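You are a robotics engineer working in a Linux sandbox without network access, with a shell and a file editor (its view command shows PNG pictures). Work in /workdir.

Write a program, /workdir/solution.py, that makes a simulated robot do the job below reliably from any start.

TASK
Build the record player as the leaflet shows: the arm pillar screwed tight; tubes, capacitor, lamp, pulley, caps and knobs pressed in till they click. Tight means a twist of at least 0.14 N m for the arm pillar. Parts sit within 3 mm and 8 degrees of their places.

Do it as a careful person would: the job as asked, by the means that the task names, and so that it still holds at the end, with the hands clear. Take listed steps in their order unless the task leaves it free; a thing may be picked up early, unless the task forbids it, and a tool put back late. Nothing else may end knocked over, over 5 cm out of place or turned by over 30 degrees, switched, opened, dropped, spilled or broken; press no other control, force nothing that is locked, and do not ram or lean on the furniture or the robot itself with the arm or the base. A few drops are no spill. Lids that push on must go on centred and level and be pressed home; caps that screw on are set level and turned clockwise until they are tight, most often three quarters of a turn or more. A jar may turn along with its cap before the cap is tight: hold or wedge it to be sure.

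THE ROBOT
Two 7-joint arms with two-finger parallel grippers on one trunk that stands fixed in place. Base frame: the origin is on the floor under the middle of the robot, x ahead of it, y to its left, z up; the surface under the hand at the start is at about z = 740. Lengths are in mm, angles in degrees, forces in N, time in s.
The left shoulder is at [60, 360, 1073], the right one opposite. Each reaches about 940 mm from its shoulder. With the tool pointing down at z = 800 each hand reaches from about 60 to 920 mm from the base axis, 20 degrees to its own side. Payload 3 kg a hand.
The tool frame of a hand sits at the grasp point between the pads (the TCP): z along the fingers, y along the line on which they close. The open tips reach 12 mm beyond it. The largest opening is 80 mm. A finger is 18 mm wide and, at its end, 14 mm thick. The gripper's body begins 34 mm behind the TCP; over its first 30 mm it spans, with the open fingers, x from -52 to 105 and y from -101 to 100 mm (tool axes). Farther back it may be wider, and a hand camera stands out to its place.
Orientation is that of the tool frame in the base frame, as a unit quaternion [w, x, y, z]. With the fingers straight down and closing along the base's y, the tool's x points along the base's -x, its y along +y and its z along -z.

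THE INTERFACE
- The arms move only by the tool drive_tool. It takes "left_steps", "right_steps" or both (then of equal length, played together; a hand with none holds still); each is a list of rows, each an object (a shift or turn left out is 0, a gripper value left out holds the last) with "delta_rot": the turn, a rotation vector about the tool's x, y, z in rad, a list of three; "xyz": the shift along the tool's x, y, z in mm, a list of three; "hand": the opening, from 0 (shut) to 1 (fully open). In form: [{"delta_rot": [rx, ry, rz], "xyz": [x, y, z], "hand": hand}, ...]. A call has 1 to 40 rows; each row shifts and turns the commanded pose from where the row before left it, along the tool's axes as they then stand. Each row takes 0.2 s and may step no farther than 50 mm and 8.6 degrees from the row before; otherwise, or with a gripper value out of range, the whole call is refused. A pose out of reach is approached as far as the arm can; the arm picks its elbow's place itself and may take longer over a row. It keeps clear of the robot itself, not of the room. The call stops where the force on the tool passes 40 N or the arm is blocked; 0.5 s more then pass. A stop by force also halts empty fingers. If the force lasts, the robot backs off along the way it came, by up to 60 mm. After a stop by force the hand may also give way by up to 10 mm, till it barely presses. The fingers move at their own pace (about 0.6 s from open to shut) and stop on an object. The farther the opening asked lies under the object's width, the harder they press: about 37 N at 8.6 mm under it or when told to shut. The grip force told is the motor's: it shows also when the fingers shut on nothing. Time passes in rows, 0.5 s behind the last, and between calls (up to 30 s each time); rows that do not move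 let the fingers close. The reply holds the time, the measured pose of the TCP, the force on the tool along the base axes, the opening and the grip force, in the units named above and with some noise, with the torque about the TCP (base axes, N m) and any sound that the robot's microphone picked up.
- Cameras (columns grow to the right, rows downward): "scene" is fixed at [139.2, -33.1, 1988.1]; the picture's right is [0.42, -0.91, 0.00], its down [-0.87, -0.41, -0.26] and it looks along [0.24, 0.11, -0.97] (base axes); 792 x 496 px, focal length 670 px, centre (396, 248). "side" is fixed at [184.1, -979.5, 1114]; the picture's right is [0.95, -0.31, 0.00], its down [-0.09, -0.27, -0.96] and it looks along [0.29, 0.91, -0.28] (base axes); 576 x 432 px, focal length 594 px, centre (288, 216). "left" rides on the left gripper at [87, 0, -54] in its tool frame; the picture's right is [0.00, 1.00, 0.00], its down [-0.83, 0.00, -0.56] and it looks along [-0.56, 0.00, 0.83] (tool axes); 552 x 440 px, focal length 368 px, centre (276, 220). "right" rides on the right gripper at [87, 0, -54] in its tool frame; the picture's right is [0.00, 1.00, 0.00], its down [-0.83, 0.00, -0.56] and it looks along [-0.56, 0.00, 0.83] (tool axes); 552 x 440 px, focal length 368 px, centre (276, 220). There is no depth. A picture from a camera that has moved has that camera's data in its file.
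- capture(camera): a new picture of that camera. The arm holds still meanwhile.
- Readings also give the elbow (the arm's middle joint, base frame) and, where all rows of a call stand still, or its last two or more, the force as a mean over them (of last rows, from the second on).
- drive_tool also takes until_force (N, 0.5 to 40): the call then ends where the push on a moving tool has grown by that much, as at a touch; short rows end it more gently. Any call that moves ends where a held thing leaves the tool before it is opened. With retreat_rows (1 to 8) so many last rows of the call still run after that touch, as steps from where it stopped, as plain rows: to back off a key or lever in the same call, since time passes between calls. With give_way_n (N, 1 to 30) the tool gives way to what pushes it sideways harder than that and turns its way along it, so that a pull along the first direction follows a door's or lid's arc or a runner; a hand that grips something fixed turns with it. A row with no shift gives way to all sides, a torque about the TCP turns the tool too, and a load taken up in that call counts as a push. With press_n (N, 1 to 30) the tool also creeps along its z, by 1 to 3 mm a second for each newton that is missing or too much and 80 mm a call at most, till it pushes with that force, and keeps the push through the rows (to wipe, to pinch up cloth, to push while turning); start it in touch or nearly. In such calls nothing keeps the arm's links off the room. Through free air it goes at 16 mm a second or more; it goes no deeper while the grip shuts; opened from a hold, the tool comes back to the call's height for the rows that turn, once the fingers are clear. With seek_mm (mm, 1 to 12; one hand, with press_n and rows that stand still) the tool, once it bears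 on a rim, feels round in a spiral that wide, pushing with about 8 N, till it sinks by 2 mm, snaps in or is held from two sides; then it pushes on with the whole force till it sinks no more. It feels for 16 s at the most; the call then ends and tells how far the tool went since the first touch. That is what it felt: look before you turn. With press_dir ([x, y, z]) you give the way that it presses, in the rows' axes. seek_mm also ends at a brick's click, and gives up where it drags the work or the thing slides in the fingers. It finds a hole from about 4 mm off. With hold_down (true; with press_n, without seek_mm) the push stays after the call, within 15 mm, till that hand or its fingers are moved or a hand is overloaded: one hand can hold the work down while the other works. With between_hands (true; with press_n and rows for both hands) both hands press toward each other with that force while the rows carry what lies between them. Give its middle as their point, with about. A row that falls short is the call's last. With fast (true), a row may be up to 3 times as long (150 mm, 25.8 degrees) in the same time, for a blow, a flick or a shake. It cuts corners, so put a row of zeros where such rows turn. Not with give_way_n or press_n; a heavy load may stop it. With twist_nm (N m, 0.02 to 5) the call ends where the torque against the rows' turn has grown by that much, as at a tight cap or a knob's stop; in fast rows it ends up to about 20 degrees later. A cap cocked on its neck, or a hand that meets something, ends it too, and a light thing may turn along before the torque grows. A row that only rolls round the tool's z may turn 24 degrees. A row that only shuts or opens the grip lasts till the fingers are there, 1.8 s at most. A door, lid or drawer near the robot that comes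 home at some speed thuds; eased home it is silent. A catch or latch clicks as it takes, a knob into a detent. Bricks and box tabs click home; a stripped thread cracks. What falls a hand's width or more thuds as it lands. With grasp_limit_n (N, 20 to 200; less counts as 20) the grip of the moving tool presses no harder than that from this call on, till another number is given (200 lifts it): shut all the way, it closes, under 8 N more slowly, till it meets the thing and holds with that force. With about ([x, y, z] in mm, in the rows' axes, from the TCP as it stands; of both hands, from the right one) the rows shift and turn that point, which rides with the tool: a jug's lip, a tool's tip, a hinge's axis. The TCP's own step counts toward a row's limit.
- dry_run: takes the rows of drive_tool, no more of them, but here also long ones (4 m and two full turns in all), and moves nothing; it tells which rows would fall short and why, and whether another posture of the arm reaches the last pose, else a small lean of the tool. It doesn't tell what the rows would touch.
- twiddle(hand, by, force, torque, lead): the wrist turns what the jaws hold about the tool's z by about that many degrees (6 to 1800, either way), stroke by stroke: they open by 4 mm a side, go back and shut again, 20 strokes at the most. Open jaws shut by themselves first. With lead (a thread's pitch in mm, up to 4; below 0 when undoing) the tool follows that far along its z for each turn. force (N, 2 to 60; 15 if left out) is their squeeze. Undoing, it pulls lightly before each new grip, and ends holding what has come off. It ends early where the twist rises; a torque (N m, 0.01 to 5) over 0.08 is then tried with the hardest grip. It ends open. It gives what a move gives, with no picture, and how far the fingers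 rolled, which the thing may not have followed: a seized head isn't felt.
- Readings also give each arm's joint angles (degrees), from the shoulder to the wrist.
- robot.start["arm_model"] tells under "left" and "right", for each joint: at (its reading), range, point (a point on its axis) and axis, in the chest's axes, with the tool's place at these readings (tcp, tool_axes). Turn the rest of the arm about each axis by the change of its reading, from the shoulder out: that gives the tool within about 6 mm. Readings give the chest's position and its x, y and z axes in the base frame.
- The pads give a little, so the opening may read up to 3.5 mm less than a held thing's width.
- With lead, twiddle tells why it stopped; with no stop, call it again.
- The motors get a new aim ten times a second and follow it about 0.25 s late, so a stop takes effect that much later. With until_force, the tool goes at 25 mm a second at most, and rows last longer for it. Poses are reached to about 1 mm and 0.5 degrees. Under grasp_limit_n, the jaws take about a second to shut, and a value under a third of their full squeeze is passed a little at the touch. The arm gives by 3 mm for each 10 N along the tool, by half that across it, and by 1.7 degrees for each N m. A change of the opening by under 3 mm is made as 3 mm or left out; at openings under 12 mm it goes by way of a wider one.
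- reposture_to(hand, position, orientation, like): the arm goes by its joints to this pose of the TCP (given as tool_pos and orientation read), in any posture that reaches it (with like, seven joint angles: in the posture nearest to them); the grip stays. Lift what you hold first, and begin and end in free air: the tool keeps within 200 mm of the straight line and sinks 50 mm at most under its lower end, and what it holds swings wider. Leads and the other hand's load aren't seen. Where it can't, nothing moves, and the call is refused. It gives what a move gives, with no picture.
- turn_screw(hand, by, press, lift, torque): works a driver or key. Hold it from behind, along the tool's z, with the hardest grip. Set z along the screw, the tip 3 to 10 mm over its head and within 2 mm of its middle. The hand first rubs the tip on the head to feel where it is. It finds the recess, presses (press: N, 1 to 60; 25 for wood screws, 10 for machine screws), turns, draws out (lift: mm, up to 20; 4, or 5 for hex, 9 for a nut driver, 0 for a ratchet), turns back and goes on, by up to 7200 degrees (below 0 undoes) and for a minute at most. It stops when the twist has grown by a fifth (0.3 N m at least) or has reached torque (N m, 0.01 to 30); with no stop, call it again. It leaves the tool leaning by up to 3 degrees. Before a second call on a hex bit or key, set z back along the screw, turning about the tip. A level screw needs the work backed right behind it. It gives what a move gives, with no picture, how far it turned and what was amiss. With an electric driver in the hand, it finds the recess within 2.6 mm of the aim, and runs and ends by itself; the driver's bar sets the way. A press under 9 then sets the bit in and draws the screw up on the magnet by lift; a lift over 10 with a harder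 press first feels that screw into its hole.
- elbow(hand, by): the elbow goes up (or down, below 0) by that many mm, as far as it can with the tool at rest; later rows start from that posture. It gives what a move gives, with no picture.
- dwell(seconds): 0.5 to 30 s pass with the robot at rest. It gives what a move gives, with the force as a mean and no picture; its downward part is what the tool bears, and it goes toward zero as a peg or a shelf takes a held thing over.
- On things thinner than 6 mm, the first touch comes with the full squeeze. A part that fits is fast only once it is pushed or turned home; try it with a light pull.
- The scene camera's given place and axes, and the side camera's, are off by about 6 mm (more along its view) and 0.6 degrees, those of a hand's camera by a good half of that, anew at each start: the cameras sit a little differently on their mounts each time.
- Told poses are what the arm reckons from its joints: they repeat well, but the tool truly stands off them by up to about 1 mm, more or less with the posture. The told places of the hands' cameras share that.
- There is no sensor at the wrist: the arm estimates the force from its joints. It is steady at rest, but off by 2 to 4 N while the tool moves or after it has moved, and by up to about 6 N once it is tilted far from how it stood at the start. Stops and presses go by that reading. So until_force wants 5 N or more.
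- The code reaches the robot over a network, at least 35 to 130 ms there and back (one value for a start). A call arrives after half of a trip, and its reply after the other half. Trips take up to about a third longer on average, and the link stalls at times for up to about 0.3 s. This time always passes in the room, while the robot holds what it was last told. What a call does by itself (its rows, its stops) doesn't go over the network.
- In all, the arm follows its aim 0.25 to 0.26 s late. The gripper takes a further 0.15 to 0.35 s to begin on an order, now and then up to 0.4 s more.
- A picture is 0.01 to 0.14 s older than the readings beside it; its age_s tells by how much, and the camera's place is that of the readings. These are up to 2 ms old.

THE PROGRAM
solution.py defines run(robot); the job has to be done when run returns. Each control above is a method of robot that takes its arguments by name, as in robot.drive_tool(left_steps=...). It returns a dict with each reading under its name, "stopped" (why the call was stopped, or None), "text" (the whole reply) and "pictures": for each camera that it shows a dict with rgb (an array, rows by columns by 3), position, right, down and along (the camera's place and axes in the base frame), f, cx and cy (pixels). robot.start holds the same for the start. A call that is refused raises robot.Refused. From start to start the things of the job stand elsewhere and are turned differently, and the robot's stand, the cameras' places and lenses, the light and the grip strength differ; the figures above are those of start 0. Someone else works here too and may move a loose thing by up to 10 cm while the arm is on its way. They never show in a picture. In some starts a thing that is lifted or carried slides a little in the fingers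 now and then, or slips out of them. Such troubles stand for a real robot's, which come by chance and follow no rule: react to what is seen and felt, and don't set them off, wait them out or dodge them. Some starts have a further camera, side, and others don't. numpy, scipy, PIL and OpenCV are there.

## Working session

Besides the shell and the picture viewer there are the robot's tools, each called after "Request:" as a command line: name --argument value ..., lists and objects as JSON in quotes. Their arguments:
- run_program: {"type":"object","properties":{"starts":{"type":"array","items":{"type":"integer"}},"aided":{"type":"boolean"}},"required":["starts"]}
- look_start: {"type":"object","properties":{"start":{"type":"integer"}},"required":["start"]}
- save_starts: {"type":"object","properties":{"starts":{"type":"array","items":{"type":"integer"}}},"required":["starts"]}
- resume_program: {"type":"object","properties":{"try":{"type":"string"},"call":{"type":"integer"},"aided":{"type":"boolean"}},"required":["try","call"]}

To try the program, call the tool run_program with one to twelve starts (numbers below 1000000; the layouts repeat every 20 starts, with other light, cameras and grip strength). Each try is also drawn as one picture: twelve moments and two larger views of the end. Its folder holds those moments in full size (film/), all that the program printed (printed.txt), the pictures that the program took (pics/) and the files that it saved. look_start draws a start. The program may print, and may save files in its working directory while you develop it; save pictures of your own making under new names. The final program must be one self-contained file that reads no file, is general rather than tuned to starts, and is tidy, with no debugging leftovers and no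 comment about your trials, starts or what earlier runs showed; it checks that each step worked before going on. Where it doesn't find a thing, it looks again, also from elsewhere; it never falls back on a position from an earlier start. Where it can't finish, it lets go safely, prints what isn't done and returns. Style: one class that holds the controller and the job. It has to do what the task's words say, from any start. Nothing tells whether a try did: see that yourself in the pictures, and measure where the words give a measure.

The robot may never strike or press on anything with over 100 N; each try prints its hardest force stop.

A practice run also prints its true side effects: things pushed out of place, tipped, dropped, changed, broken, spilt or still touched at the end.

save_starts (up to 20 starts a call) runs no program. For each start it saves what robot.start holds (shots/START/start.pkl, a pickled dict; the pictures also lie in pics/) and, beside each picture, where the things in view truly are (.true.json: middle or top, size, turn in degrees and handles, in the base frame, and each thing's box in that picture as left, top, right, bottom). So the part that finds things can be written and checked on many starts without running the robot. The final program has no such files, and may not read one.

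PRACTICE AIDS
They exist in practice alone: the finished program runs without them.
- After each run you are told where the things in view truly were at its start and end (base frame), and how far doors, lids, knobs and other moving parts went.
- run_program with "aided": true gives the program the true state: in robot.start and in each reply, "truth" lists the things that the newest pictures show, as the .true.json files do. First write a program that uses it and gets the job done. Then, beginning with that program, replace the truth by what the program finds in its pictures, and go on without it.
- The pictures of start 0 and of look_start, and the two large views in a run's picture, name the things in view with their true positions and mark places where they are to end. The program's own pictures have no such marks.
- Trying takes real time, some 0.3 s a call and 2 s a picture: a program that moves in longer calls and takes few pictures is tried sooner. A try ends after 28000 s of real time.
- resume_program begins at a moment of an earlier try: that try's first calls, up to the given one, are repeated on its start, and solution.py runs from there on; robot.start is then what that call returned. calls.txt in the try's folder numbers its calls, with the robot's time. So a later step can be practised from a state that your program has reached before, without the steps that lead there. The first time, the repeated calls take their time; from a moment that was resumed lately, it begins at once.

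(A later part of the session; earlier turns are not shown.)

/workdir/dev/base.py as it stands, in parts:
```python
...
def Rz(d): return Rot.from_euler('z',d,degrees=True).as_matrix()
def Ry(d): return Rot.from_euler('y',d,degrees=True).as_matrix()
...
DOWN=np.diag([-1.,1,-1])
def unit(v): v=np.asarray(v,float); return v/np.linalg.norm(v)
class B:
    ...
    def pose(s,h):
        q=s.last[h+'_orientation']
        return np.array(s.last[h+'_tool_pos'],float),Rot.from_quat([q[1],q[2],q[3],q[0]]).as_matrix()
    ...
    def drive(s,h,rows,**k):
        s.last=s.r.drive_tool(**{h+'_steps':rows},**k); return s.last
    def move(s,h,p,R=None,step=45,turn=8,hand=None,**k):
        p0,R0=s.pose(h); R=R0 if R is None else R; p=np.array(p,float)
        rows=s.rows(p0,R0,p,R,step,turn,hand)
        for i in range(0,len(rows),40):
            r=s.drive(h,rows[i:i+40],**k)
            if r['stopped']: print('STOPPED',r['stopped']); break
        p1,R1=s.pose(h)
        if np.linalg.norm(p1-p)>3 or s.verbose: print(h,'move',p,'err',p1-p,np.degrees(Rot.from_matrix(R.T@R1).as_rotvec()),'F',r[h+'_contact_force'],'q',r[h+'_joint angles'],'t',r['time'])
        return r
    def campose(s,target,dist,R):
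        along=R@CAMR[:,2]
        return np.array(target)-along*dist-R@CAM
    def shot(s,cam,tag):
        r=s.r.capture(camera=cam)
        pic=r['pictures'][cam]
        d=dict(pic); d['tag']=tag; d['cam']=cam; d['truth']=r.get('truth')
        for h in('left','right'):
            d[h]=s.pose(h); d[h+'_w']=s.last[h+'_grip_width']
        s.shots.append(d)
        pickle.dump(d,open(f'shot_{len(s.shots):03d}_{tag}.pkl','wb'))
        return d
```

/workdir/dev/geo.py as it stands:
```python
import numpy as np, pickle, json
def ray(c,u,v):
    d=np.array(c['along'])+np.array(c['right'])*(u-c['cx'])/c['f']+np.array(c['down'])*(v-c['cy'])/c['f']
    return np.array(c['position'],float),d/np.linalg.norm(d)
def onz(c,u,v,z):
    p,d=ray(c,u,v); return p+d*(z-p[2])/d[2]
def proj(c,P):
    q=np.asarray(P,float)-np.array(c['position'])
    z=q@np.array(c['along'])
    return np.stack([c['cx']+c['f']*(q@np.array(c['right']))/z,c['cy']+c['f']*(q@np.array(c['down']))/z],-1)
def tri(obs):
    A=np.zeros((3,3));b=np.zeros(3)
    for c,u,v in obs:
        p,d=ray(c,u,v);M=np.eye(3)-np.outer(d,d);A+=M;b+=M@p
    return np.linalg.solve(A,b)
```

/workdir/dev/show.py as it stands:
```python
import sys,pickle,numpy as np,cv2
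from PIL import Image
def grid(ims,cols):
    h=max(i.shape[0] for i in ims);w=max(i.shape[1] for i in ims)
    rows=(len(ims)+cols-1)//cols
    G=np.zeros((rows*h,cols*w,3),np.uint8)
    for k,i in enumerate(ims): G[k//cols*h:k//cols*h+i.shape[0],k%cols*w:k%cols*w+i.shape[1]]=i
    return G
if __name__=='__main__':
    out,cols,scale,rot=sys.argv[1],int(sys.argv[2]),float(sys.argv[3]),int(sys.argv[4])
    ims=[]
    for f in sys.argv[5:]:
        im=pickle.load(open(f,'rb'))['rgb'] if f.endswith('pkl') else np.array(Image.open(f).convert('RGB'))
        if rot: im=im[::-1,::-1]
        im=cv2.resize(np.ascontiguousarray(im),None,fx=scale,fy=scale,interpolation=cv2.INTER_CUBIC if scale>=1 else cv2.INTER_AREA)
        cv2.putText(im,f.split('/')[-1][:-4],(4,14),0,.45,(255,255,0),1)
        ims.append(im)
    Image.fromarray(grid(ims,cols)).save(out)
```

View /workdir/view/a.png

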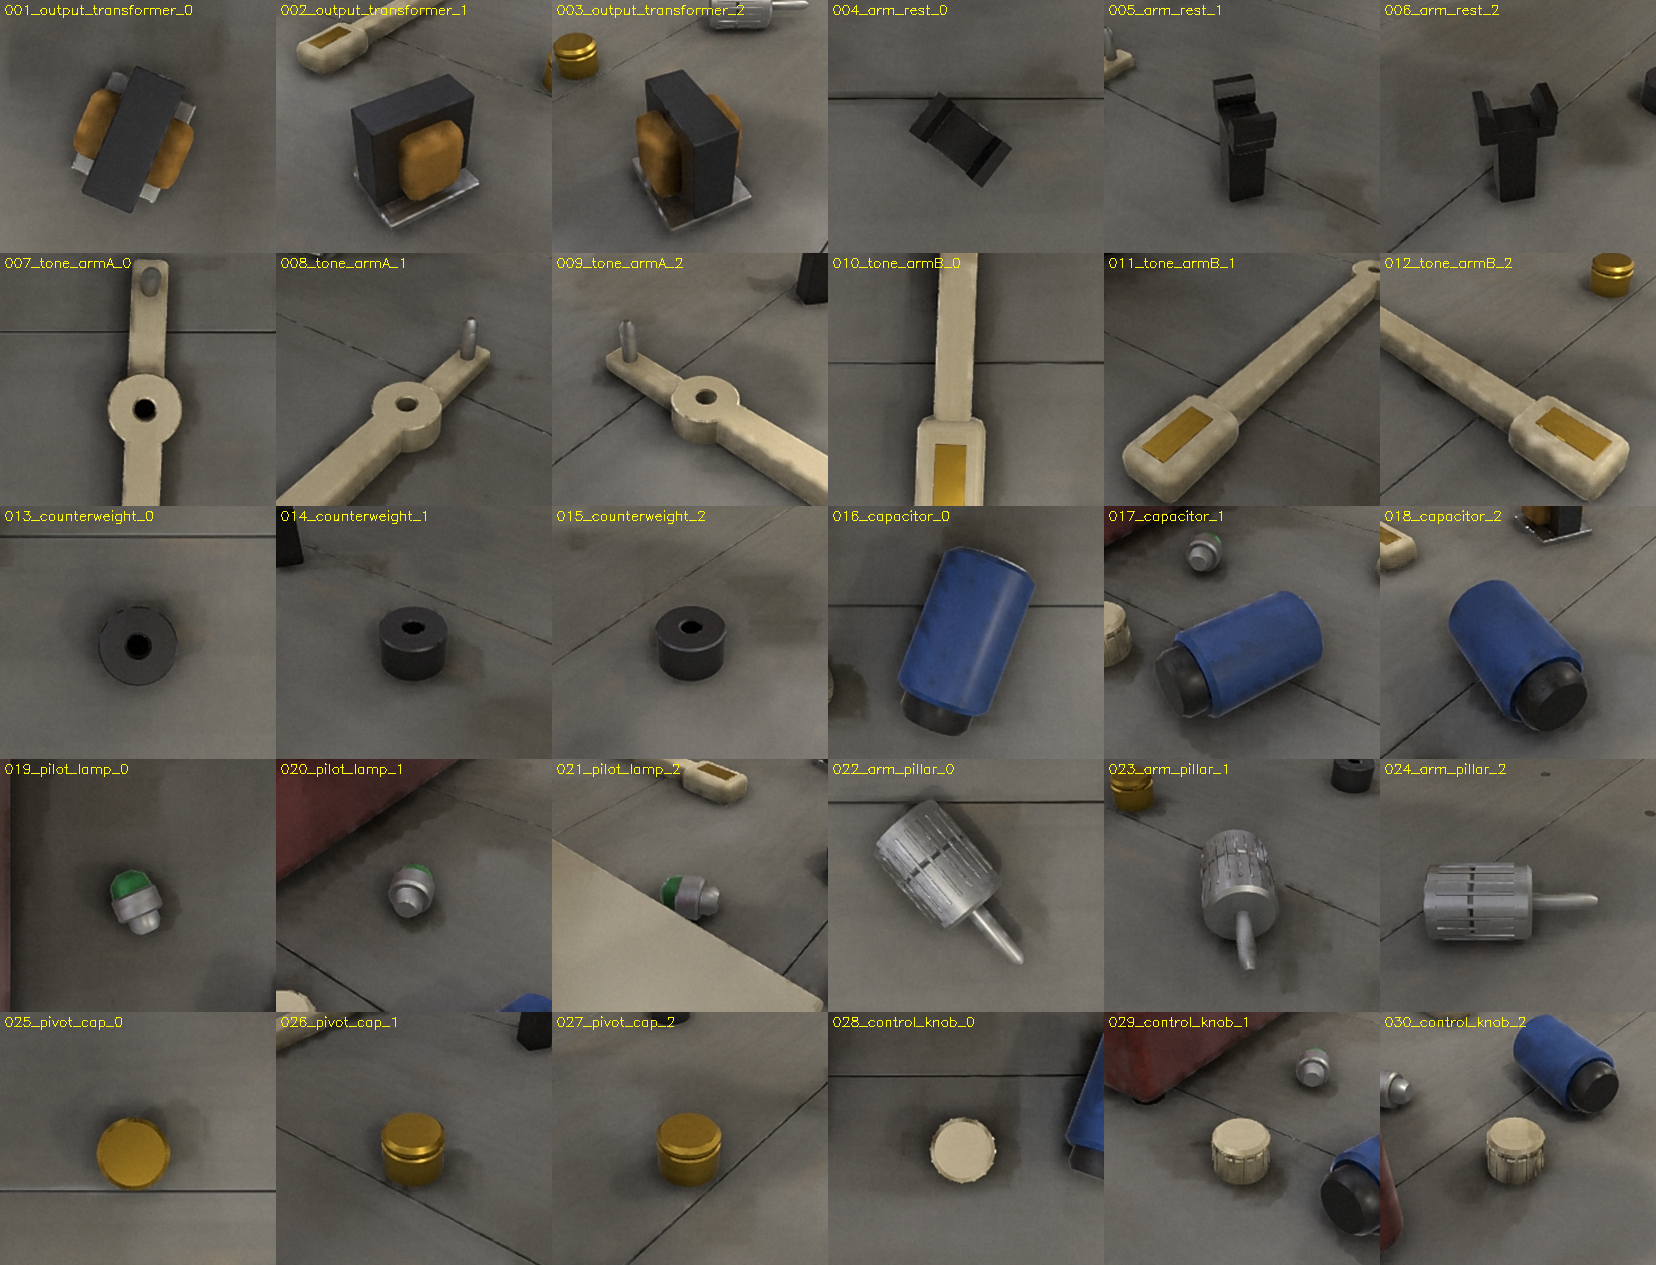

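View /workdir/view/b.png

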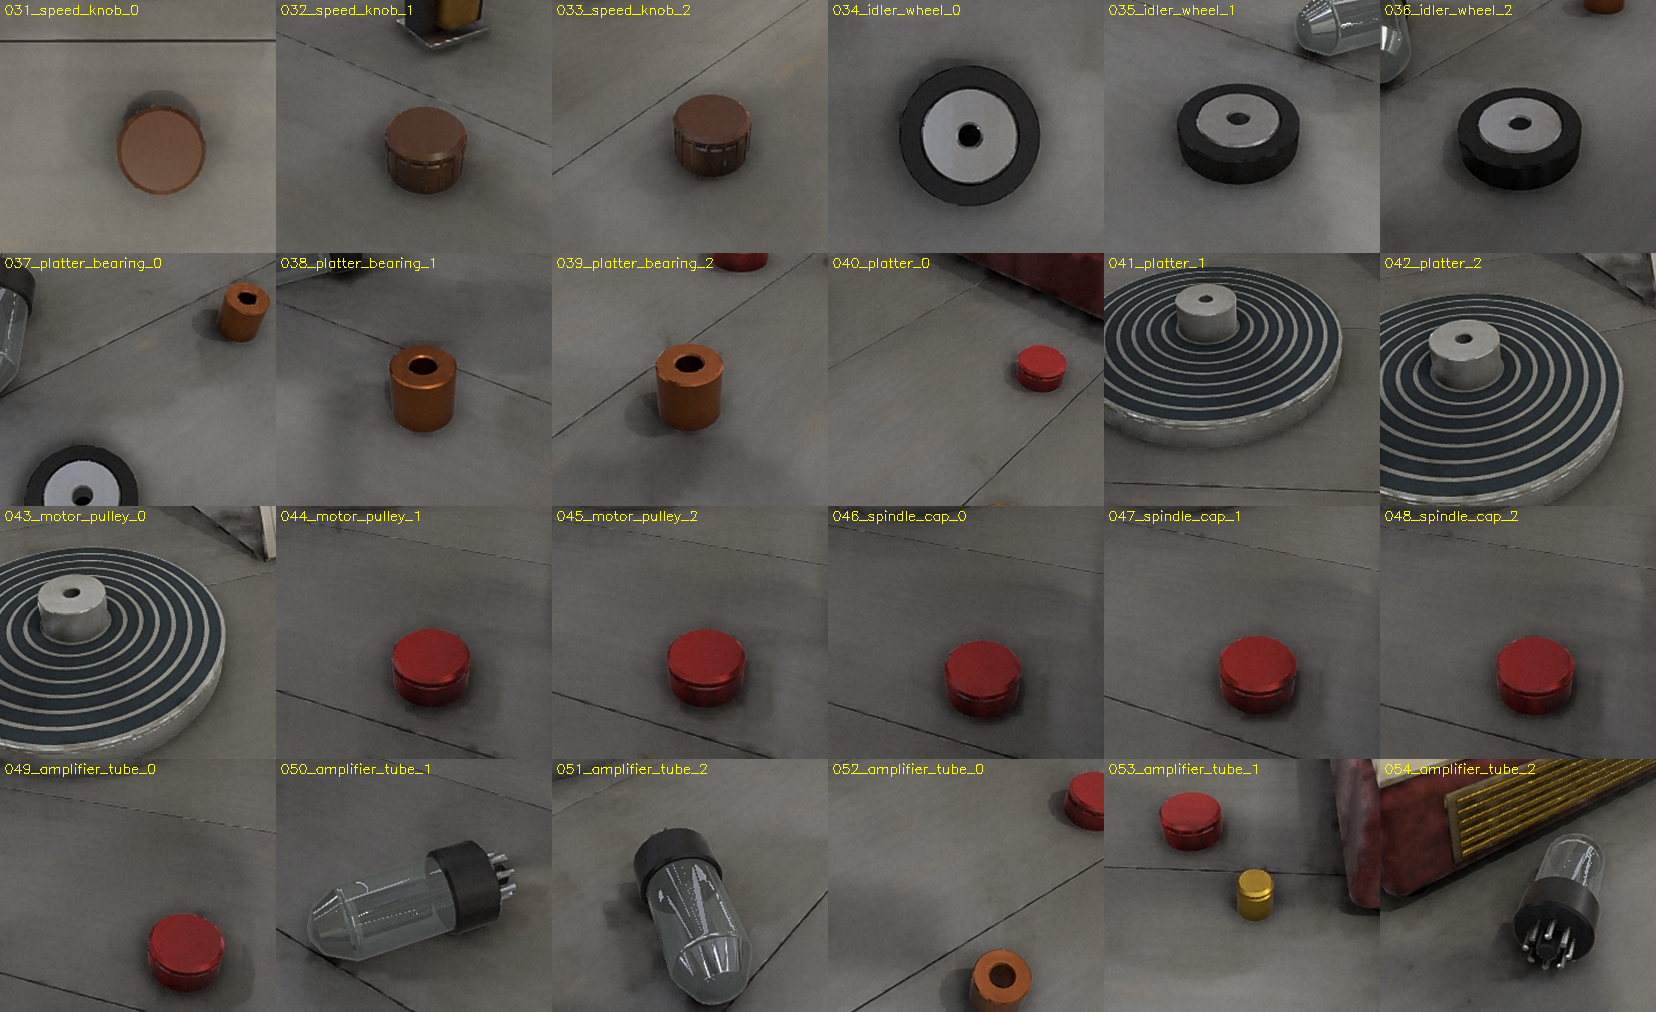

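```bash
cd /workdir
cat > dev/kin.py <<'EOF'
def skew(a):
    return np.array([[0,-a[2],a[1]],[a[2],0,-a[0]],[-a[1],a[0],0.]])
class Kin:
    def __init__(s,start,h):
        m=start['arm_model'][h]; c=np.array(start['chest position'],float)
        s.at=np.radians(m['at']); s.lim=np.radians(m['range'])
        s.P=np.array(m['point'])+c; s.A=np.array([unit(a) for a in m['axis']])
        s.tcp=np.array(m['tcp'])+c; s.R0=Rot.from_matrix(np.array(m['tool_axes']).T).as_matrix()
        s.K=np.array([skew(a) for a in s.A]); s.K2=s.K@s.K; s.h=h
    def fk(s,q):
        q=np.atleast_2d(q); n=len(q); R=np.tile(np.eye(3),(n,1,1)); t=np.zeros((n,3)); P=[];A=[]
        for j in range(7):
            P.append(R@s.P[j]+t); A.append(R@s.A[j])
            d=(q[:,j]-s.at[j])[:,None,None]
            Rj=np.eye(3)+np.sin(d)*s.K[j]+(1-np.cos(d))*s.K2[j]
            R=R@Rj; t=P[-1]-R@s.P[j]
        return R@s.tcp+t,R@s.R0,np.stack(P,1),np.stack(A,1)
    def ik(s,p,R,q0=None,iters=60,pull=0.1):
        p=np.atleast_2d(p).astype(float); R=np.reshape(R,(-1,3,3)); n=len(p)
        if q0 is None:
            az=np.arctan2(p[:,1]-s.P[0][1],p[:,0]-s.P[0][0])
            q=np.tile(np.radians([0,25,0,105,0,55,0.]),(n,1)); q[:,0]=az*s.A[0][2]
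            _,Rq,_,A=s.fk(q)
            M=np.swapaxes(Rq,1,2)@R
            tw=np.arctan2(M[:,1,0]-M[:,0,1],M[:,0,0]+M[:,1,1])*np.sign(np.einsum('ni,ni->n',A[:,6],Rq[:,:,2]))
            mid=s.lim[6].mean(); q[:,6]=(tw-mid+np.pi)%(2*np.pi)-np.pi+mid
        else: q=np.array(np.broadcast_to(q0,(n,7)),float)
        for it in range(iters):
            t,Rq,P,A=s.fk(q)
            e=np.concatenate([(p-t)/300,Rot.from_matrix(R@np.swapaxes(Rq,1,2)).as_rotvec()],1)
            J=np.concatenate([np.cross(A,t[:,None]-P)/300,A],2).swapaxes(1,2)
            Ji=J.swapaxes(1,2)@np.linalg.inv(J@J.swapaxes(1,2)+1e-3*np.eye(6))
            g=np.zeros_like(q); g[:,2]=-q[:,2]; g[:,4]=-.3*q[:,4]
            g*=pull*(it<iters-8)
            dq=(Ji@(e-(J@g[...,None])[...,0])[...,None])[...,0]+g
            dq/=np.maximum(1,np.abs(dq).max(1)/.3)[:,None]
            q=np.clip(q+dq,s.lim[:,0],s.lim[:,1])
        t,Rq,_,_=s.fk(q)
        err=np.linalg.norm(p-t,axis=1)+300*np.linalg.norm(Rot.from_matrix(R@np.swapaxes(Rq,1,2)).as_rotvec(),axis=1)
        return q,err
def quat(R):
    q=Rot.from_matrix(R).as_quat(); return [float(q[3]),float(q[0]),float(q[1]),float(q[2])]
def repost(b,h,p,R,q=None):
    if not hasattr(b,'kin'): b.kin={k:Kin(b.r.start if 'arm_model' in b.r.start else MODEL,k) for k in('left','right')}
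    if q is None:
        q,err=b.kin[h].ik(p,R); q=q[0]
        if err[0]>2: print('IK fail',h,p,np.degrees(q),err)
    t0=b.last['time']
    try: b.last=b.r.reposture_to(hand=h,position=[float(x) for x in p],orientation=quat(R),like=np.degrees(q).tolist())
    except b.r.Refused as e:
        print('REFUSED',h,p,np.degrees(q),e); return None
    p1,R1=b.pose(h)
    if b.verbose or b.last['stopped']: print(h,'repost',np.array(p),'err',p1-p,np.degrees(Rot.from_matrix(R.T@R1).as_rotvec()),'q',np.degrees(q).round(),'dq',(np.array(b.last[h+'_joint angles'])-np.degrees(q)).round(),'dt %.1f'%(b.last['time']-t0),b.last['stopped'])
    return b.last
EOF
cat > dev/e3.py <<'EOF'
def run(robot):
    b=B(robot); b.verbose=True
    repost(b,'left',[450,330,1050],DOWN); print(b.last['text'].split('chest axes')[1])
    repost(b,'right',[500,-350,950],DOWN)
    h='right'
    # behaviour of small rows
    for d in [(0,0,0),(0,0,0),(.3,0,0),(.3,0,0),(.3,0,0),(.3,0,0),(-.3,0,0),(-.3,0,0),(-.3,0,0),(0,.5,0),(0,.5,0),(0,-.5,0),(0,-.5,0),(0,0,1),(0,0,-1),(20,0,0),(0,0,0),(-20,0,0),(0,0,0)]:
        p0,_=b.pose(h); b.drive(h,[dict(xyz=list(d))]); p1,_=b.pose(h); print(d,DOWN.T@(p1-p0),p1,b.last['time'])
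    p0,_=b.pose(h); b.last=robot.dwell(seconds=2); print('dwell',b.pose(h)[0]-p0)
    b.verbose=False
    # pictures of the left gripper by the right camera
    for yaw,tag in((0,'a'),(90,'b'),(-90,'c'),(-170,'d')):
        RL=Rz(yaw)@DOWN
        repost(b,'left',[480,150,1000],RL)
        if tag=='d': b.drive('left',[dict(hand=0)])
        R=Rz(90)@Ry(-56)@DOWN
        repost(b,'right',b.campose([480,150,1040],300,R),R); b.shot('right','g'+tag)
        b.shot('side','s'+tag)
        if tag in 'bd':
            R=Rz(90)@Ry(-56)@DOWN
            repost(b,'right',b.campose([480,150,1010],150 if tag=='b' else 240,R),R); b.shot('right','n'+tag)
            repost(b,'right',b.campose([480,150,1040],300,R),R)
    b.shot('left','closed')
    b.drive('left',[dict(hand=.3)]); b.shot('left','w24')
    repost(b,'left',[450,330,1050],DOWN)
    # envelope: lower the tilted hand on to the bare table
    b.drive('right',[dict(hand=.3)])
    for tilt in(0,15,25,30,35,45,-20,-35,-45,-52,-58,-64,-72):
        R=Rz(-60 if tilt<=0 else -90)@Ry(tilt)@DOWN
        P=np.array([480,-640,0]) 
        a=np.radians(tilt)
        z=740+max(15,105*np.sin(a)-34*np.cos(a),-52*np.sin(a)-34*np.cos(a))+8
        repost(b,'right',P+[0,0,z+50],R); b.move('right',P+[0,0,z],R)
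        r=b.move('right',P+[0,0,738],R,step=1,until_force=6)
        print('tilt',tilt,'h',b.pose('right')[0][2]-740,r['right_contact_force'],r['right_wrist_torque'],r['right_joint angles'])
        b.move('right',P+[0,0,z+60],R)
EOF
sed -i "s/print('STOPPED',r\['stopped'\])/print('STOPPED',r['stopped'][:150])/; s/if np.linalg.norm(p1-p)>3 or s.verbose/if (np.linalg.norm(p1-p)>3 and not k) or s.verbose/" dev/base.py
cat dev/base.py dev/kin.py dev/e3.py > solution.py
```

```text
(no output)
```

Request:
run_program --starts '[0]'

```text
start 0: the program ran to its end; ended at 171 s after 104 calls; force stops 5, the hardest at 152 N; side effects: none; picture: runs/005_start0/film.png
truly, at the start (base frame, mm): idler wheel middle [317.0, 572.0, 745.0], turned -54.0 degrees; platter bearing middle [353.0, 457.0, 750.0], turned -75.0 degrees; platter middle [630.0, 482.0, 760.0], turned 54.0 degrees; output transformer middle [434.0, -296.0, 760.0], turned 157.0 degrees; arm rest middle [645.0, -321.0, 762.0], turned -128.0 degrees; tone arm middle [575.0, -212.0, 753.0], turned -92.0 degrees; counterweight middle [624.0, -410.0, 747.0], turned 156.0 degrees; motor pulley middle [357.0, 310.0, 749.0], turned 47.0 degrees; spindle cap middle [409.0, 346.0, 748.0], turned 93.0 degrees; amplifier tube middle [408.0, 563.0, 755.0], turned 145.0 degrees; amplifier tube middle [306.0, 213.0, 755.0], turned -56.0 degrees; capacitor middle [367.0, -182.0, 756.0], turned 159.0 degrees; pilot lamp middle [428.0, -117.0, 749.0], turned 23.0 degrees; arm pillar middle [486.0, -425.0, 753.0], turned -137.0 degrees; pivot cap middle [533.0, -321.0, 748.0], turned 133.0 degrees; control knob middle [351.0, -123.0, 749.0], turned -47.0 degrees
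truly, at the end (base frame, mm): idler wheel middle [317.0, 572.0, 745.0], turned -54.0 degrees; platter bearing middle [353.0, 457.0, 750.0], turned -75.0 degrees; platter middle [630.0, 482.0, 760.0], turned 54.0 degrees; output transformer middle [434.0, -296.0, 760.0], turned 157.0 degrees; arm rest middle [645.0, -321.0, 762.0], turned -128.0 degrees; tone arm middle [575.0, -212.0, 753.0], turned -92.0 degrees; counterweight middle [624.0, -410.0, 747.0], turned 156.0 degrees; motor pulley middle [357.0, 310.0, 749.0], turned 47.0 degrees; spindle cap middle [409.0, 346.0, 748.0], turned 93.0 degrees; amplifier tube middle [408.0, 563.0, 755.0], turned 145.0 degrees; amplifier tube middle [306.0, 213.0, 755.0], turned -56.0 degrees; capacitor middle [367.0, -182.0, 756.0], turned 159.0 degrees; pilot lamp middle [428.0, -117.0, 749.0], turned 23.0 degrees; arm pillar middle [486.0, -425.0, 753.0], turned -137.0 degrees; pivot cap middle [533.0, -321.0, 748.0], turned 133.0 degrees; control knob middle [351.0, -123.0, 749.0], turned -47.0 degrees
is now the me
right move [ 480.   -640.    768.04] err [-0.6   0.2  16.46] [-0.01  0.25  0.03] F [0.0, -1.4, 1.8] q [54.9, 80.0, -59.4, 131.0, 156.4, 16.5, -62.7] t 146.4
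STOPPED stopped in row 5 (right hand): the force on the tool changed by as much as was asked; the commanded pose now lies on the row's line, as far along as t
tilt -52 h 44.0 [1.1, -1.6, 2.1] [0.37, 0.14, -0.24] [54.7, 79.7, -59.3, 131.0, 156.0, 16.5, -62.5]
IK fail right [ 480.   -640.    824.08] [ 37.93  62.87 -53.1  151.46  14.65 -33.    62.57] [81.14]
STOPPED stopped in row 2 (right hand): the force on the tool passed its limit at 95 N (the readings are from after the stop); the commanded pose is now the me
right move [ 480.   -640.    774.08] err [-0.6  -2.1  16.32] [0.26 2.73 0.17] F [-0.1, -1.4, 0.2] q [62.5, 92.3, -59.9, 132.8, 151.4, 19.8, -45.1] t 151.1
STOPPED stopped in row 4 (right hand): the force on the tool changed by as much as was asked; the commanded pose now lies on the row's line, as far along as t
tilt -58 h 51.39999999999998 [1.8, -2.6, 3.2] [0.42, 0.21, -0.26] [62.9, 92.9, -59.8, 132.8, 152.1, 19.5, -45.0]
IK fail right [ 480.   -640.    829.83] [ 46.14  75.16 -57.48 151.99  13.86 -33.    76.21] [80.89]
STOPPED stopped in row 2 (right hand): the force on the tool passed its limit at 40 N (the readings are from after the stop); the commanded pose is now the me
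right move [ 480.   -640.    779.83] err [-0.1   0.3  27.47] [ 0.35  0.21 -0.14] F [-0.1, -1.2, 2.3] q [66.7, 98.4, -59.8, 132.0, 160.0, 14.6, -47.0] t 155.3
STOPPED stopped in row 5 (right hand): the force on the tool changed by as much as was asked; the commanded pose now lies on the row's line, as far along as t
tilt -64 h 66.89999999999998 [0.1, -1.8, 2.4] [0.3, 0.07, -0.12] [66.3, 97.8, -59.9, 131.9, 160.4, 14.6, -47.8]
IK fail right [ 480.   -640.    836.95] [ 55.29  90.51 -59.46 152.14  15.4  -33.    91.05] [54.97]
STOPPED stopped in row 2 (right hand): the force on the tool passed its limit at 88 N (the readings are from after the stop); the commanded pose is now the me
right move [ 480.   -640.    786.95] err [-0.1  -0.1  34.85] [-0.2   0.31  0.11] F [0.5, -1.0, 2.9] q [-119.2, -85.6, 114.6, 132.4, -156.5, 13.0, -104.1] t 168.7
STOPPED stopped in row 4 (right hand): the force on the tool changed by as much as was asked; the commanded pose now lies on the row's line, as far along as t
tilt -72 h 81.39999999999998 [-0.2, -1.5, 2.2] [0.18, 0.23, -0.16] [-120.5, -82.6, 114.4, 133.0, -153.6, 14.2, -109.9]
```

```bash
cd /workdir; R=runs/005_start0; cut -c1-230 $R/printed.txt | head -64; python3 dev/show.py view/a.png 3 1 1 $R/shot*_g?.pkl $R/shot*_n?.pkl $R/shot*closed* $R/shot*w24*
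```

```text
left repost [ 450  330 1050] err [ 0.6 -0.4  0.3] [ 0.    0.   -0.11] q [  4. -26.   0. 149.  -0.  58.   4.] dq [-0.  0.  0. -0.  0. -0.  0.] dt 1.0 None
: [[1.0, 0.0, -0.0001], [0.0, 1.0, 0.0002], [0.0001, -0.0002, 1.0]]
right repost [ 500 -350  950] err [ 0.4 -1.  -0.7] [-0.11  0.    0.  ] q [  1.  -7.   0. 147.  -0.  40.   1.] dq [ 1.  0. -1. -0.  0. -0. -0.] dt 1.8 None
(0, 0, 0) [ 0.6  1.2 -0.9] [ 499.8 -349.8  950.2] 3.5
(0, 0, 0) [-0.1  0.   0. ] [ 499.9 -349.8  950.2] 4.3
(0.3, 0, 0) [0. 0. 0.] [ 499.9 -349.8  950.2] 5.1
(0.3, 0, 0) [0. 0. 0.] [ 499.9 -349.8  950.2] 5.8
(0.3, 0, 0) [ 0.7 -0.6 -0.4] [ 499.2 -350.4  950.6] 6.6
(0.3, 0, 0) [0.  0.  0.1] [ 499.2 -350.4  950.5] 7.4
(-0.3, 0, 0) [0. 0. 0.] [ 499.2 -350.4  950.5] 8.2
(-0.3, 0, 0) [0. 0. 0.] [ 499.2 -350.4  950.5] 8.9
(-0.3, 0, 0) [-0.6  0.5  0.1] [ 499.8 -349.9  950.4] 9.7
(0, 0.5, 0) [-0.1  0.  -0.1] [ 499.9 -349.9  950.5] 10.5
(0, 0.5, 0) [0.4 0.9 0.1] [ 499.5 -349.   950.4] 11.2
(0, -0.5, 0) [0. 0. 0.] [ 499.5 -349.   950.4] 12.0
(0, -0.5, 0) [-0.5 -1.   0. ] [ 500.  -350.   950.4] 12.8
(0, 0, 1) [0.2 0.1 1.3] [ 499.8 -349.9  949.1] 13.6
(0, 0, -1) [-0.2  0.  -1. ] [ 500.  -349.9  950.1] 14.3
(20, 0, 0) [19.8 -0.2  0.2] [ 480.2 -350.1  949.9] 15.1
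(0, 0, 0) [ 0.  -0.1 -0.1] [ 480.2 -350.2  950. ] 15.9
(-20, 0, 0) [-19.5  -0.1   0.8] [ 499.7 -350.3  949.2] 16.8
(0, 0, 0) [ 0.   0.2 -0.3] [ 499.7 -350.1  949.5] 17.6
dwell [0. 0. 0.]
REFUSED right [ 480.     93.42 1051.49] [  39.13    4.6     2.56  125.62   83.25   38.41 -113.73] it found no way there; nothing moved
tilt 0 h -2.5 [-0.6, 1.0, 0.2] [0.01, 0.02, 0.09] [-32.7, 32.5, -0.8, 132.9, 1.8, 14.3, 25.1]
tilt 15 h -3.5 [0.3, 0.1, -0.3] [-0.01, 0.13, 0.02] [-38.8, 34.2, 3.4, 125.9, 20.5, 30.4, 35.8]
tilt 25 h -1.7999999999999545 [0.6, 0.3, -0.8] [-0.13, 0.13, 0.15] [-42.0, 36.3, 3.9, 120.6, 25.8, 42.3, 29.4]
tilt 30 h -1.5 [1.3, 0.0, -1.5] [0.11, 0.29, 0.13] [-43.1, 37.9, 3.6, 117.5, 28.2, 48.0, 26.6]
tilt 35 h -2.0 [0.8, 0.2, -1.0] [-0.13, 0.08, 0.06] [-43.7, 39.9, 2.8, 114.1, 29.6, 54.3, 25.3]
tilt 45 h -1.7999999999999545 [1.8, 0.0, -1.0] [0.08, 0.34, 0.11] [-47.4, 44.5, 4.0, 107.5, 31.0, 65.9, 23.7]
tilt -20 h -0.8999999999999773 [-0.7, -0.5, 0.4] [0.05, -0.03, 0.0] [-9.4, 37.2, -21.7, 140.9, -7.1, -13.3, 41.9]
STOPPED stopped in row 13 (right hand): the force on the tool changed by as much as was asked; the commanded pose now lies on the row's line, as far along as 
tilt -35 h 14.0 [-0.2, -1.2, 0.8] [0.23, 0.05, -0.06] [2.8, 43.0, -26.1, 144.3, 14.2, -29.6, 33.0]
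IK fail right [ 480 -640  813] [ 16.69  41.44 -36.46 149.43  20.37 -33.    34.01] [23.93]
STOPPED stopped in row 2 (right hand): the force on the tool passed its limit at 152 N (the readings are from after the stop); the commanded pose is now the m
right move [ 480. -640.  763.] err [-0.1 -0.1  8.8] [0.23 0.71 0.35] F [-0.9, -1.8, 1.2] q [41.1, 63.0, -54.4, 127.3, 159.3, 11.3, -83.9] t 142.0
STOPPED stopped in row 3 (right hand): the force on the tool changed by as much as was asked; the commanded pose now lies on the row's line, as far along as t
tilt -45 h 31.899999999999977 [-0.9, -0.9, 2.9] [0.45, -0.05, -0.03] [41.5, 63.3, -54.6, 127.4, 159.5, 11.4, -83.8]
IK fail right [ 480.   -640.    818.04] [ 28.5   51.79 -46.32 150.59  16.65 -33.    48.84] [64.33]
STOPPED stopped in row 2 (right hand): the force on the tool passed its limit at 94 N (the readings are from after the stop); the commanded pose is now the me
right move [ 480.   -640.    768.04] err [-0.6   0.2  16.46] [-0.01  0.25  0.03] F [0.0, -1.4, 1.8] q [54.9, 80.0, -59.4, 131.0, 156.4, 16.5, -62.7] t 146.4
STOPPED stopped in row 5 (right hand): the force on the tool changed by as much as was asked; the commanded pose now lies on the row's line, as far along as t
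tilt -52 h 44.0 [1.1, -1.6, 2.1] [0.37, 0.14, -0.24] [54.7, 79.7, -59.3, 131.0, 156.0, 16.5, -62.5]
IK fail right [ 480.   -640.    824.08] [ 37.93  62.87 -53.1  151.46  14.65 -33.    62.57] [81.14]
STOPPED stopped in row 2 (right hand): the force on the tool passed its limit at 95 N (the readings are from after the stop); the commanded pose is now the me
right move [ 480.   -640.    774.08] err [-0.6  -2.1  16.32] [0.26 2.73 0.17] F [-0.1, -1.4, 0.2] q [62.5, 92.3, -59.9, 132.8, 151.4, 19.8, -45.1] t 151.1
STOPPED stopped in row 4 (right hand): the force on the tool changed by as much as was asked; the commanded pose now lies on the row's line, as far along as t
tilt -58 h 51.39999999999998 [1.8, -2.6, 3.2] [0.42, 0.21, -0.26] [62.9, 92.9, -59.8, 132.8, 152.1, 19.5, -45.0]
IK fail right [ 480.   -640.    829.83] [ 46.14  75.16 -57.48 151.99  13.86 -33.    76.21] [80.89]
STOPPED stopped in row 2 (right hand): the force on the tool passed its limit at 40 N (the readings are from after the stop); the commanded pose is now the me
right move [ 480.   -640.    779.83] err [-0.1   0.3  27.47] [ 0.35  0.21 -0.14] F [-0.1, -1.2, 2.3] q [66.7, 98.4, -59.8, 132.0, 160.0, 14.6, -47.0] t 155.3
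STOPPED stopped in row 5 (right hand): the force on the tool changed by as much as was asked; the commanded pose now lies on the row's line, as far along as t
tilt -64 h 66.89999999999998 [0.1, -1.8, 2.4] [0.3, 0.07, -0.12] [66.3, 97.8, -59.9, 131.9, 160.4, 14.6, -47.8]
IK fail right [ 480.   -640.    836.95] [ 55.29  90.51 -59.46 152.14  15.4  -33.    91.05] [54.97]
STOPPED stopped in row 2 (right hand): the force on the tool passed its limit at 88 N (the readings are from after the stop); the commanded pose is now the me
right move [ 480.   -640.    786.95] err [-0.1  -0.1  34.85] [-0.2   0.31  0.11] F [0.5, -1.0, 2.9] q [-119.2, -85.6, 114.6, 132.4, -156.5, 13.0, -104.1] t 168.7
STOPPED stopped in row 4 (right hand): the force on the tool changed by as much as was asked; the commanded pose now lies on the row's line, as far along as t
tilt -72 h 81.39999999999998 [-0.2, -1.5, 2.2] [0.18, 0.23, -0.16] [-120.5, -82.6, 114.4, 133.0, -153.6, 14.2, -109.9]
```

View /workdir/view/a.png

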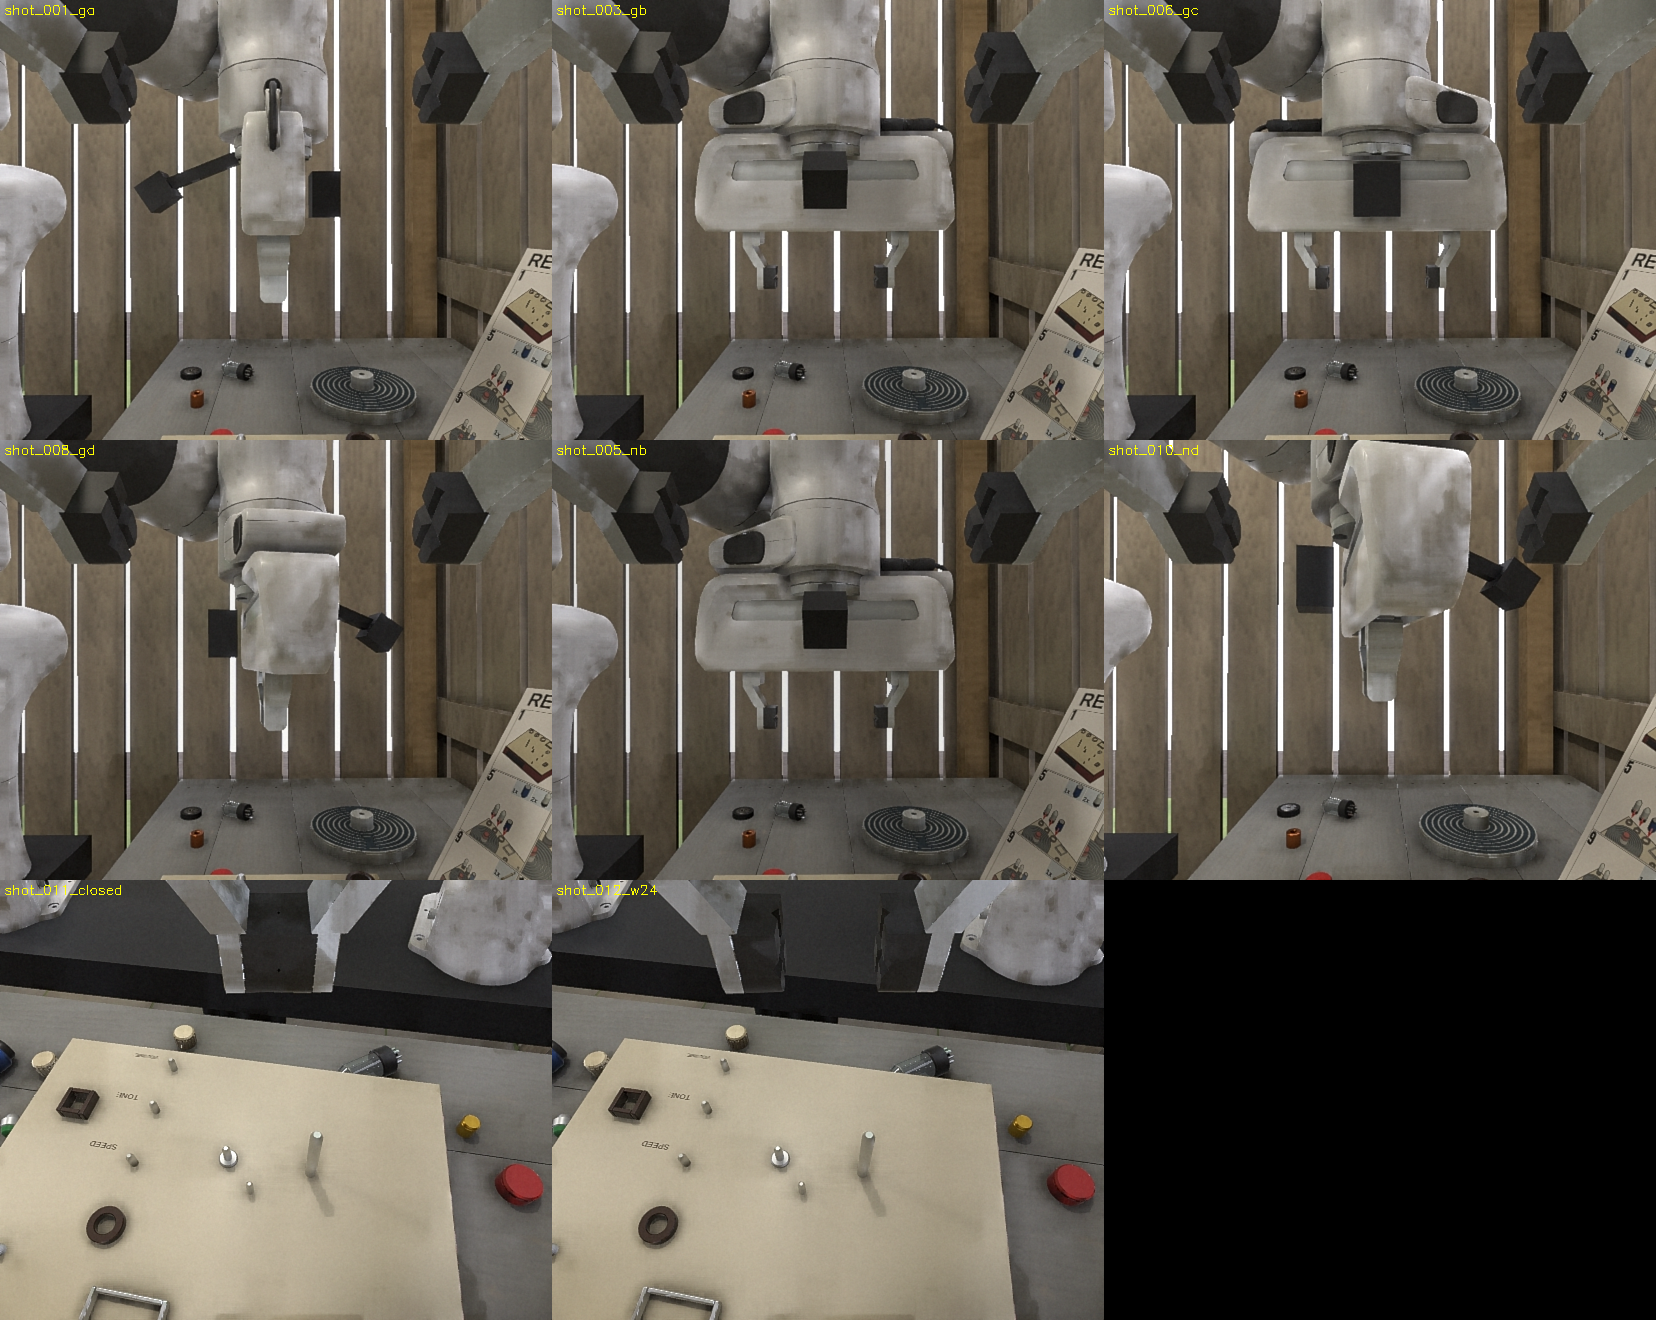

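```bash
cd /workdir; R=runs/005_start0; cat > dev/hand.py <<'EOF'
import sys,pickle,glob,numpy as np,cv2
sys.path.insert(0,'dev')
from geo import *; from show import grid
from PIL import Image
out=[]
for f,ax in (('001_ga',0),('003_gb',1)):
    d=pickle.load(open(f'runs/005_start0/shot_{f}.pkl','rb')); p,R=d['left']
    s=3.5
    u,v=np.meshgrid(np.arange(-115,115,1/s),np.arange(-190,25,1/s))
    L=np.zeros(u.shape+(3,)); L[...,ax]=u; L[...,2]=v
    uv=proj(d,L@R.T+p)-.5
    im=cv2.remap(d['rgb'],uv[...,0].astype('f4'),uv[...,1].astype('f4'),cv2.INTER_CUBIC)
    im=(255*(im/255)**.7).astype('u1')
    for x in range(-100,115,20):
        cv2.line(im,(int((x+115)*s),0),(int((x+115)*s),im.shape[0]),(0,255,255),1); cv2.putText(im,str(x),(int((x+115)*s),12),0,.4,(255,255,0))
    for z in range(-180,25,20):
        cv2.line(im,(0,int((z+190)*s)),(im.shape[1],int((z+190)*s)),(0,255,255),1); cv2.putText(im,str(z),(0,int((z+190)*s)),0,.4,(255,255,0))
    out.append(im); print(R.T@(d['position']-p))
a=np.hstack(out)
d=pickle.load(open(f'runs/005_start0/shot_003_gb.pkl','rb'))
z=[cv2.resize(d['rgb'][20:135,50:150],None,fx=4,fy=4,interpolation=cv2.INTER_CUBIC),cv2.resize(d['rgb'][20:135,400:500],None,fx=4,fy=4,interpolation=cv2.INTER_CUBIC)]
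d=pickle.load(open(f'runs/003_start0/shot_014_deck.pkl','rb'))['rgb'][::-1,::-1]
z+=[cv2.resize(d[20:135,50:150],None,fx=4,fy=4,interpolation=cv2.INTER_CUBIC),cv2.resize(d[20:135,400:500],None,fx=4,fy=4,interpolation=cv2.INTER_CUBIC)]
z=(255*(np.hstack(z)/255)**.45).astype('u1')
Image.fromarray(np.vstack([a[:,:1600],z])).save('view/a.png')
EOF
python3 dev/hand.py
```

```text
Traceback (most recent call last):
  File "/workdir/dev/hand.py", line 11, in <module>
    uv=proj(d,L@R.T+p)-.5
       ~~~~^^^^^^^^^^^
  File "/workdir/dev/geo.py", line 10, in proj
    return np.stack([c['cx']+c['f']*(q@np.array(c['right']))/z,c['cy']+c['f']*(q@np.array(c['down']))/z],-1)
                                       ~~~~~~~~^^^^^^^^^^^^
ValueError: setting an array element with a sequence. The requested array has an inhomogeneous shape after 2 dimensions. The detected shape was (2, 3) + inhomogeneous part.
```

View /workdir/view/a.png

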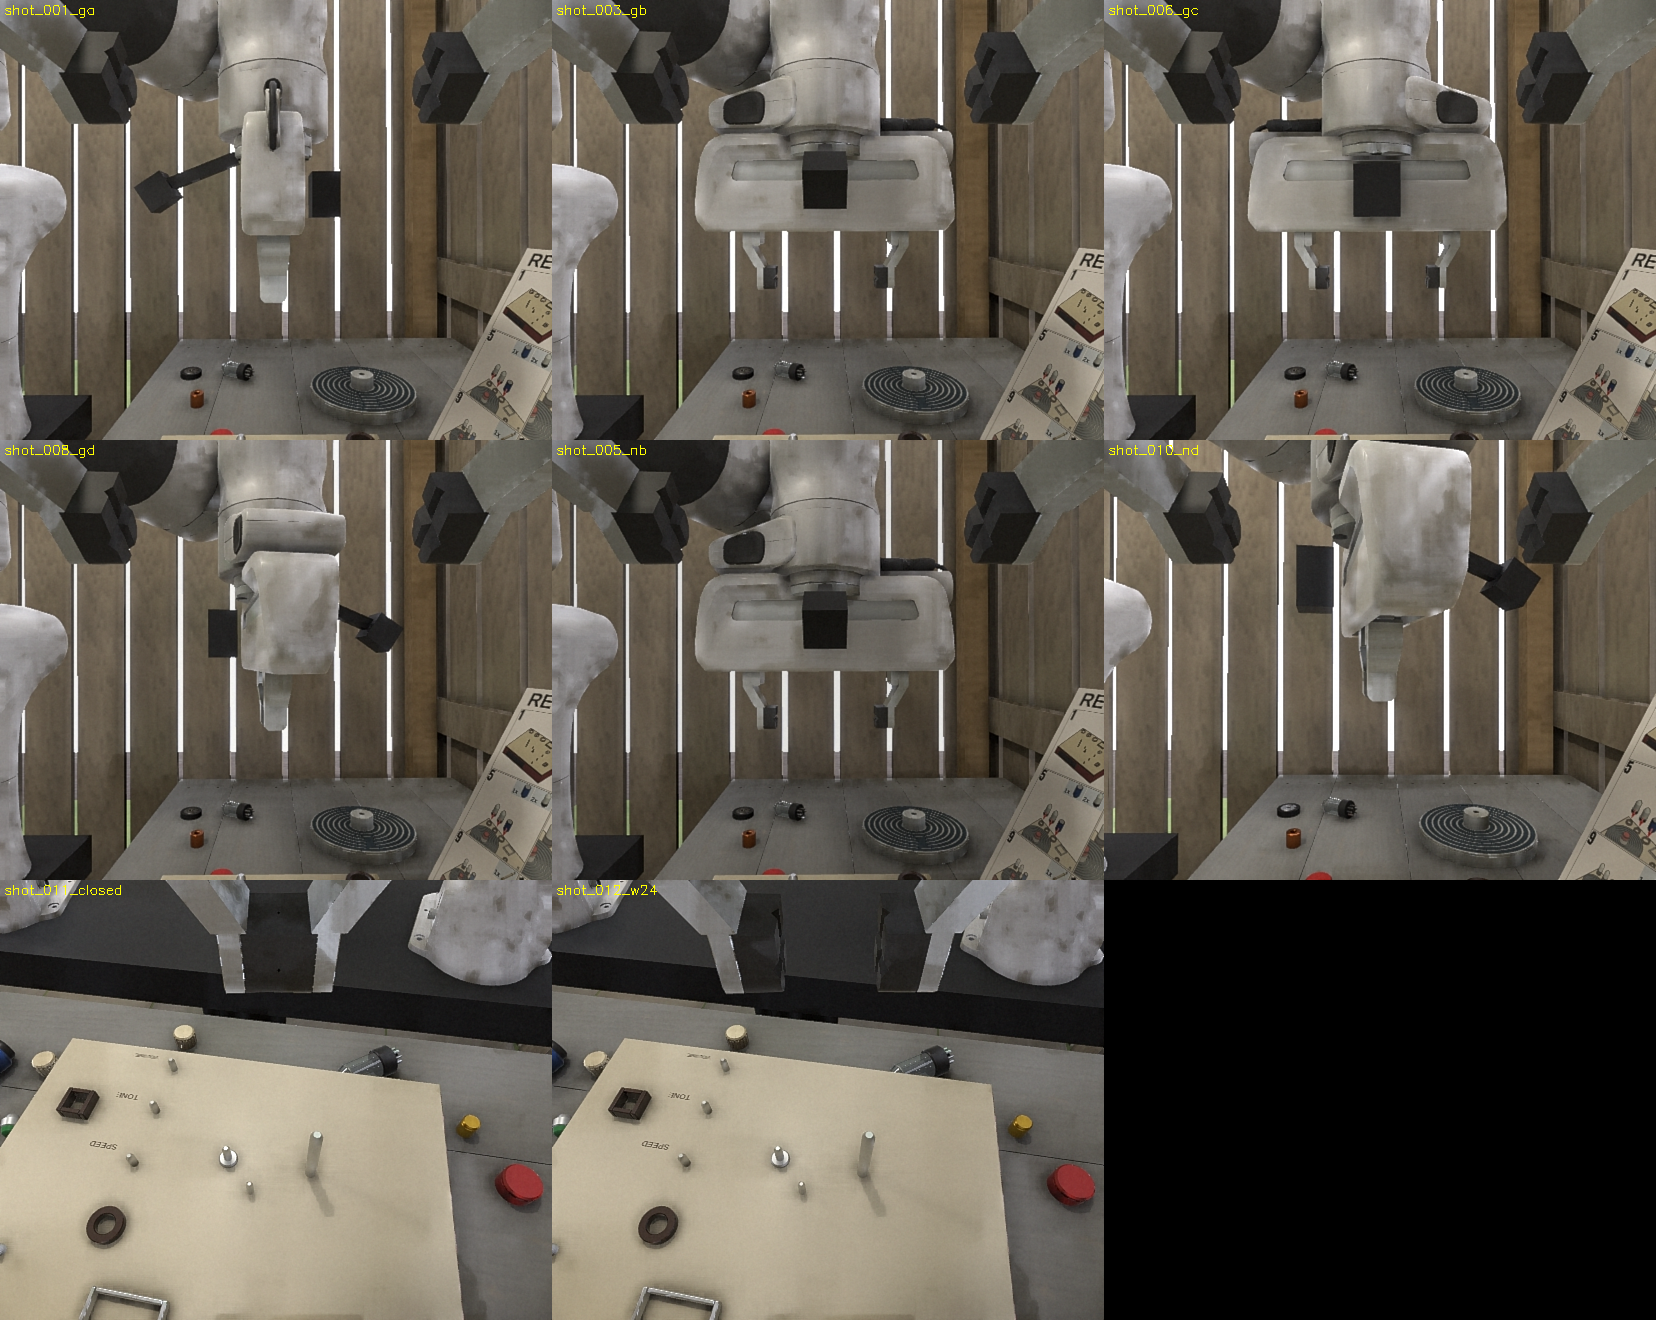

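```bash
cd /workdir; sed -i "s/d\[h\]=s.pose(h)/d['pose_'+h]=s.pose(h)/" dev/base.py
python3 - <<'EOF'
import glob,pickle,numpy as np
for f in glob.glob('/workdir/runs/*/shot*.pkl'):
    d=pickle.load(open(f,'rb'))
    if 'pose_left' in d: continue
    d['pose_left']=d.pop('left'); d['pose_right']=d['right']; d['right']=np.cross(d['down'],d['along'])
    try: pickle.dump(d,open(f,'wb'))
    except Exception as e: print(e); break
EOF
sed -i "s/d\['left'\]/d['pose_left']/" dev/hand.py; python3 dev/hand.py; ls -la runs/005_start0 | head -5
```

```text
[   2.19398722 -298.49361203  -40.4       ]
[298.78508433   1.1        -41.04538201]
total 10380
drwxr-xr-x 4 agent agent    4096 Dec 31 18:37 .
drwxr-xr-x 6 agent agent    4096 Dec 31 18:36 ..
-rw-r--r-- 1 agent agent    2196 Jan  1  1970 calls.txt
drwxr-xr-x 2 agent agent    4096 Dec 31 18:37 film
```

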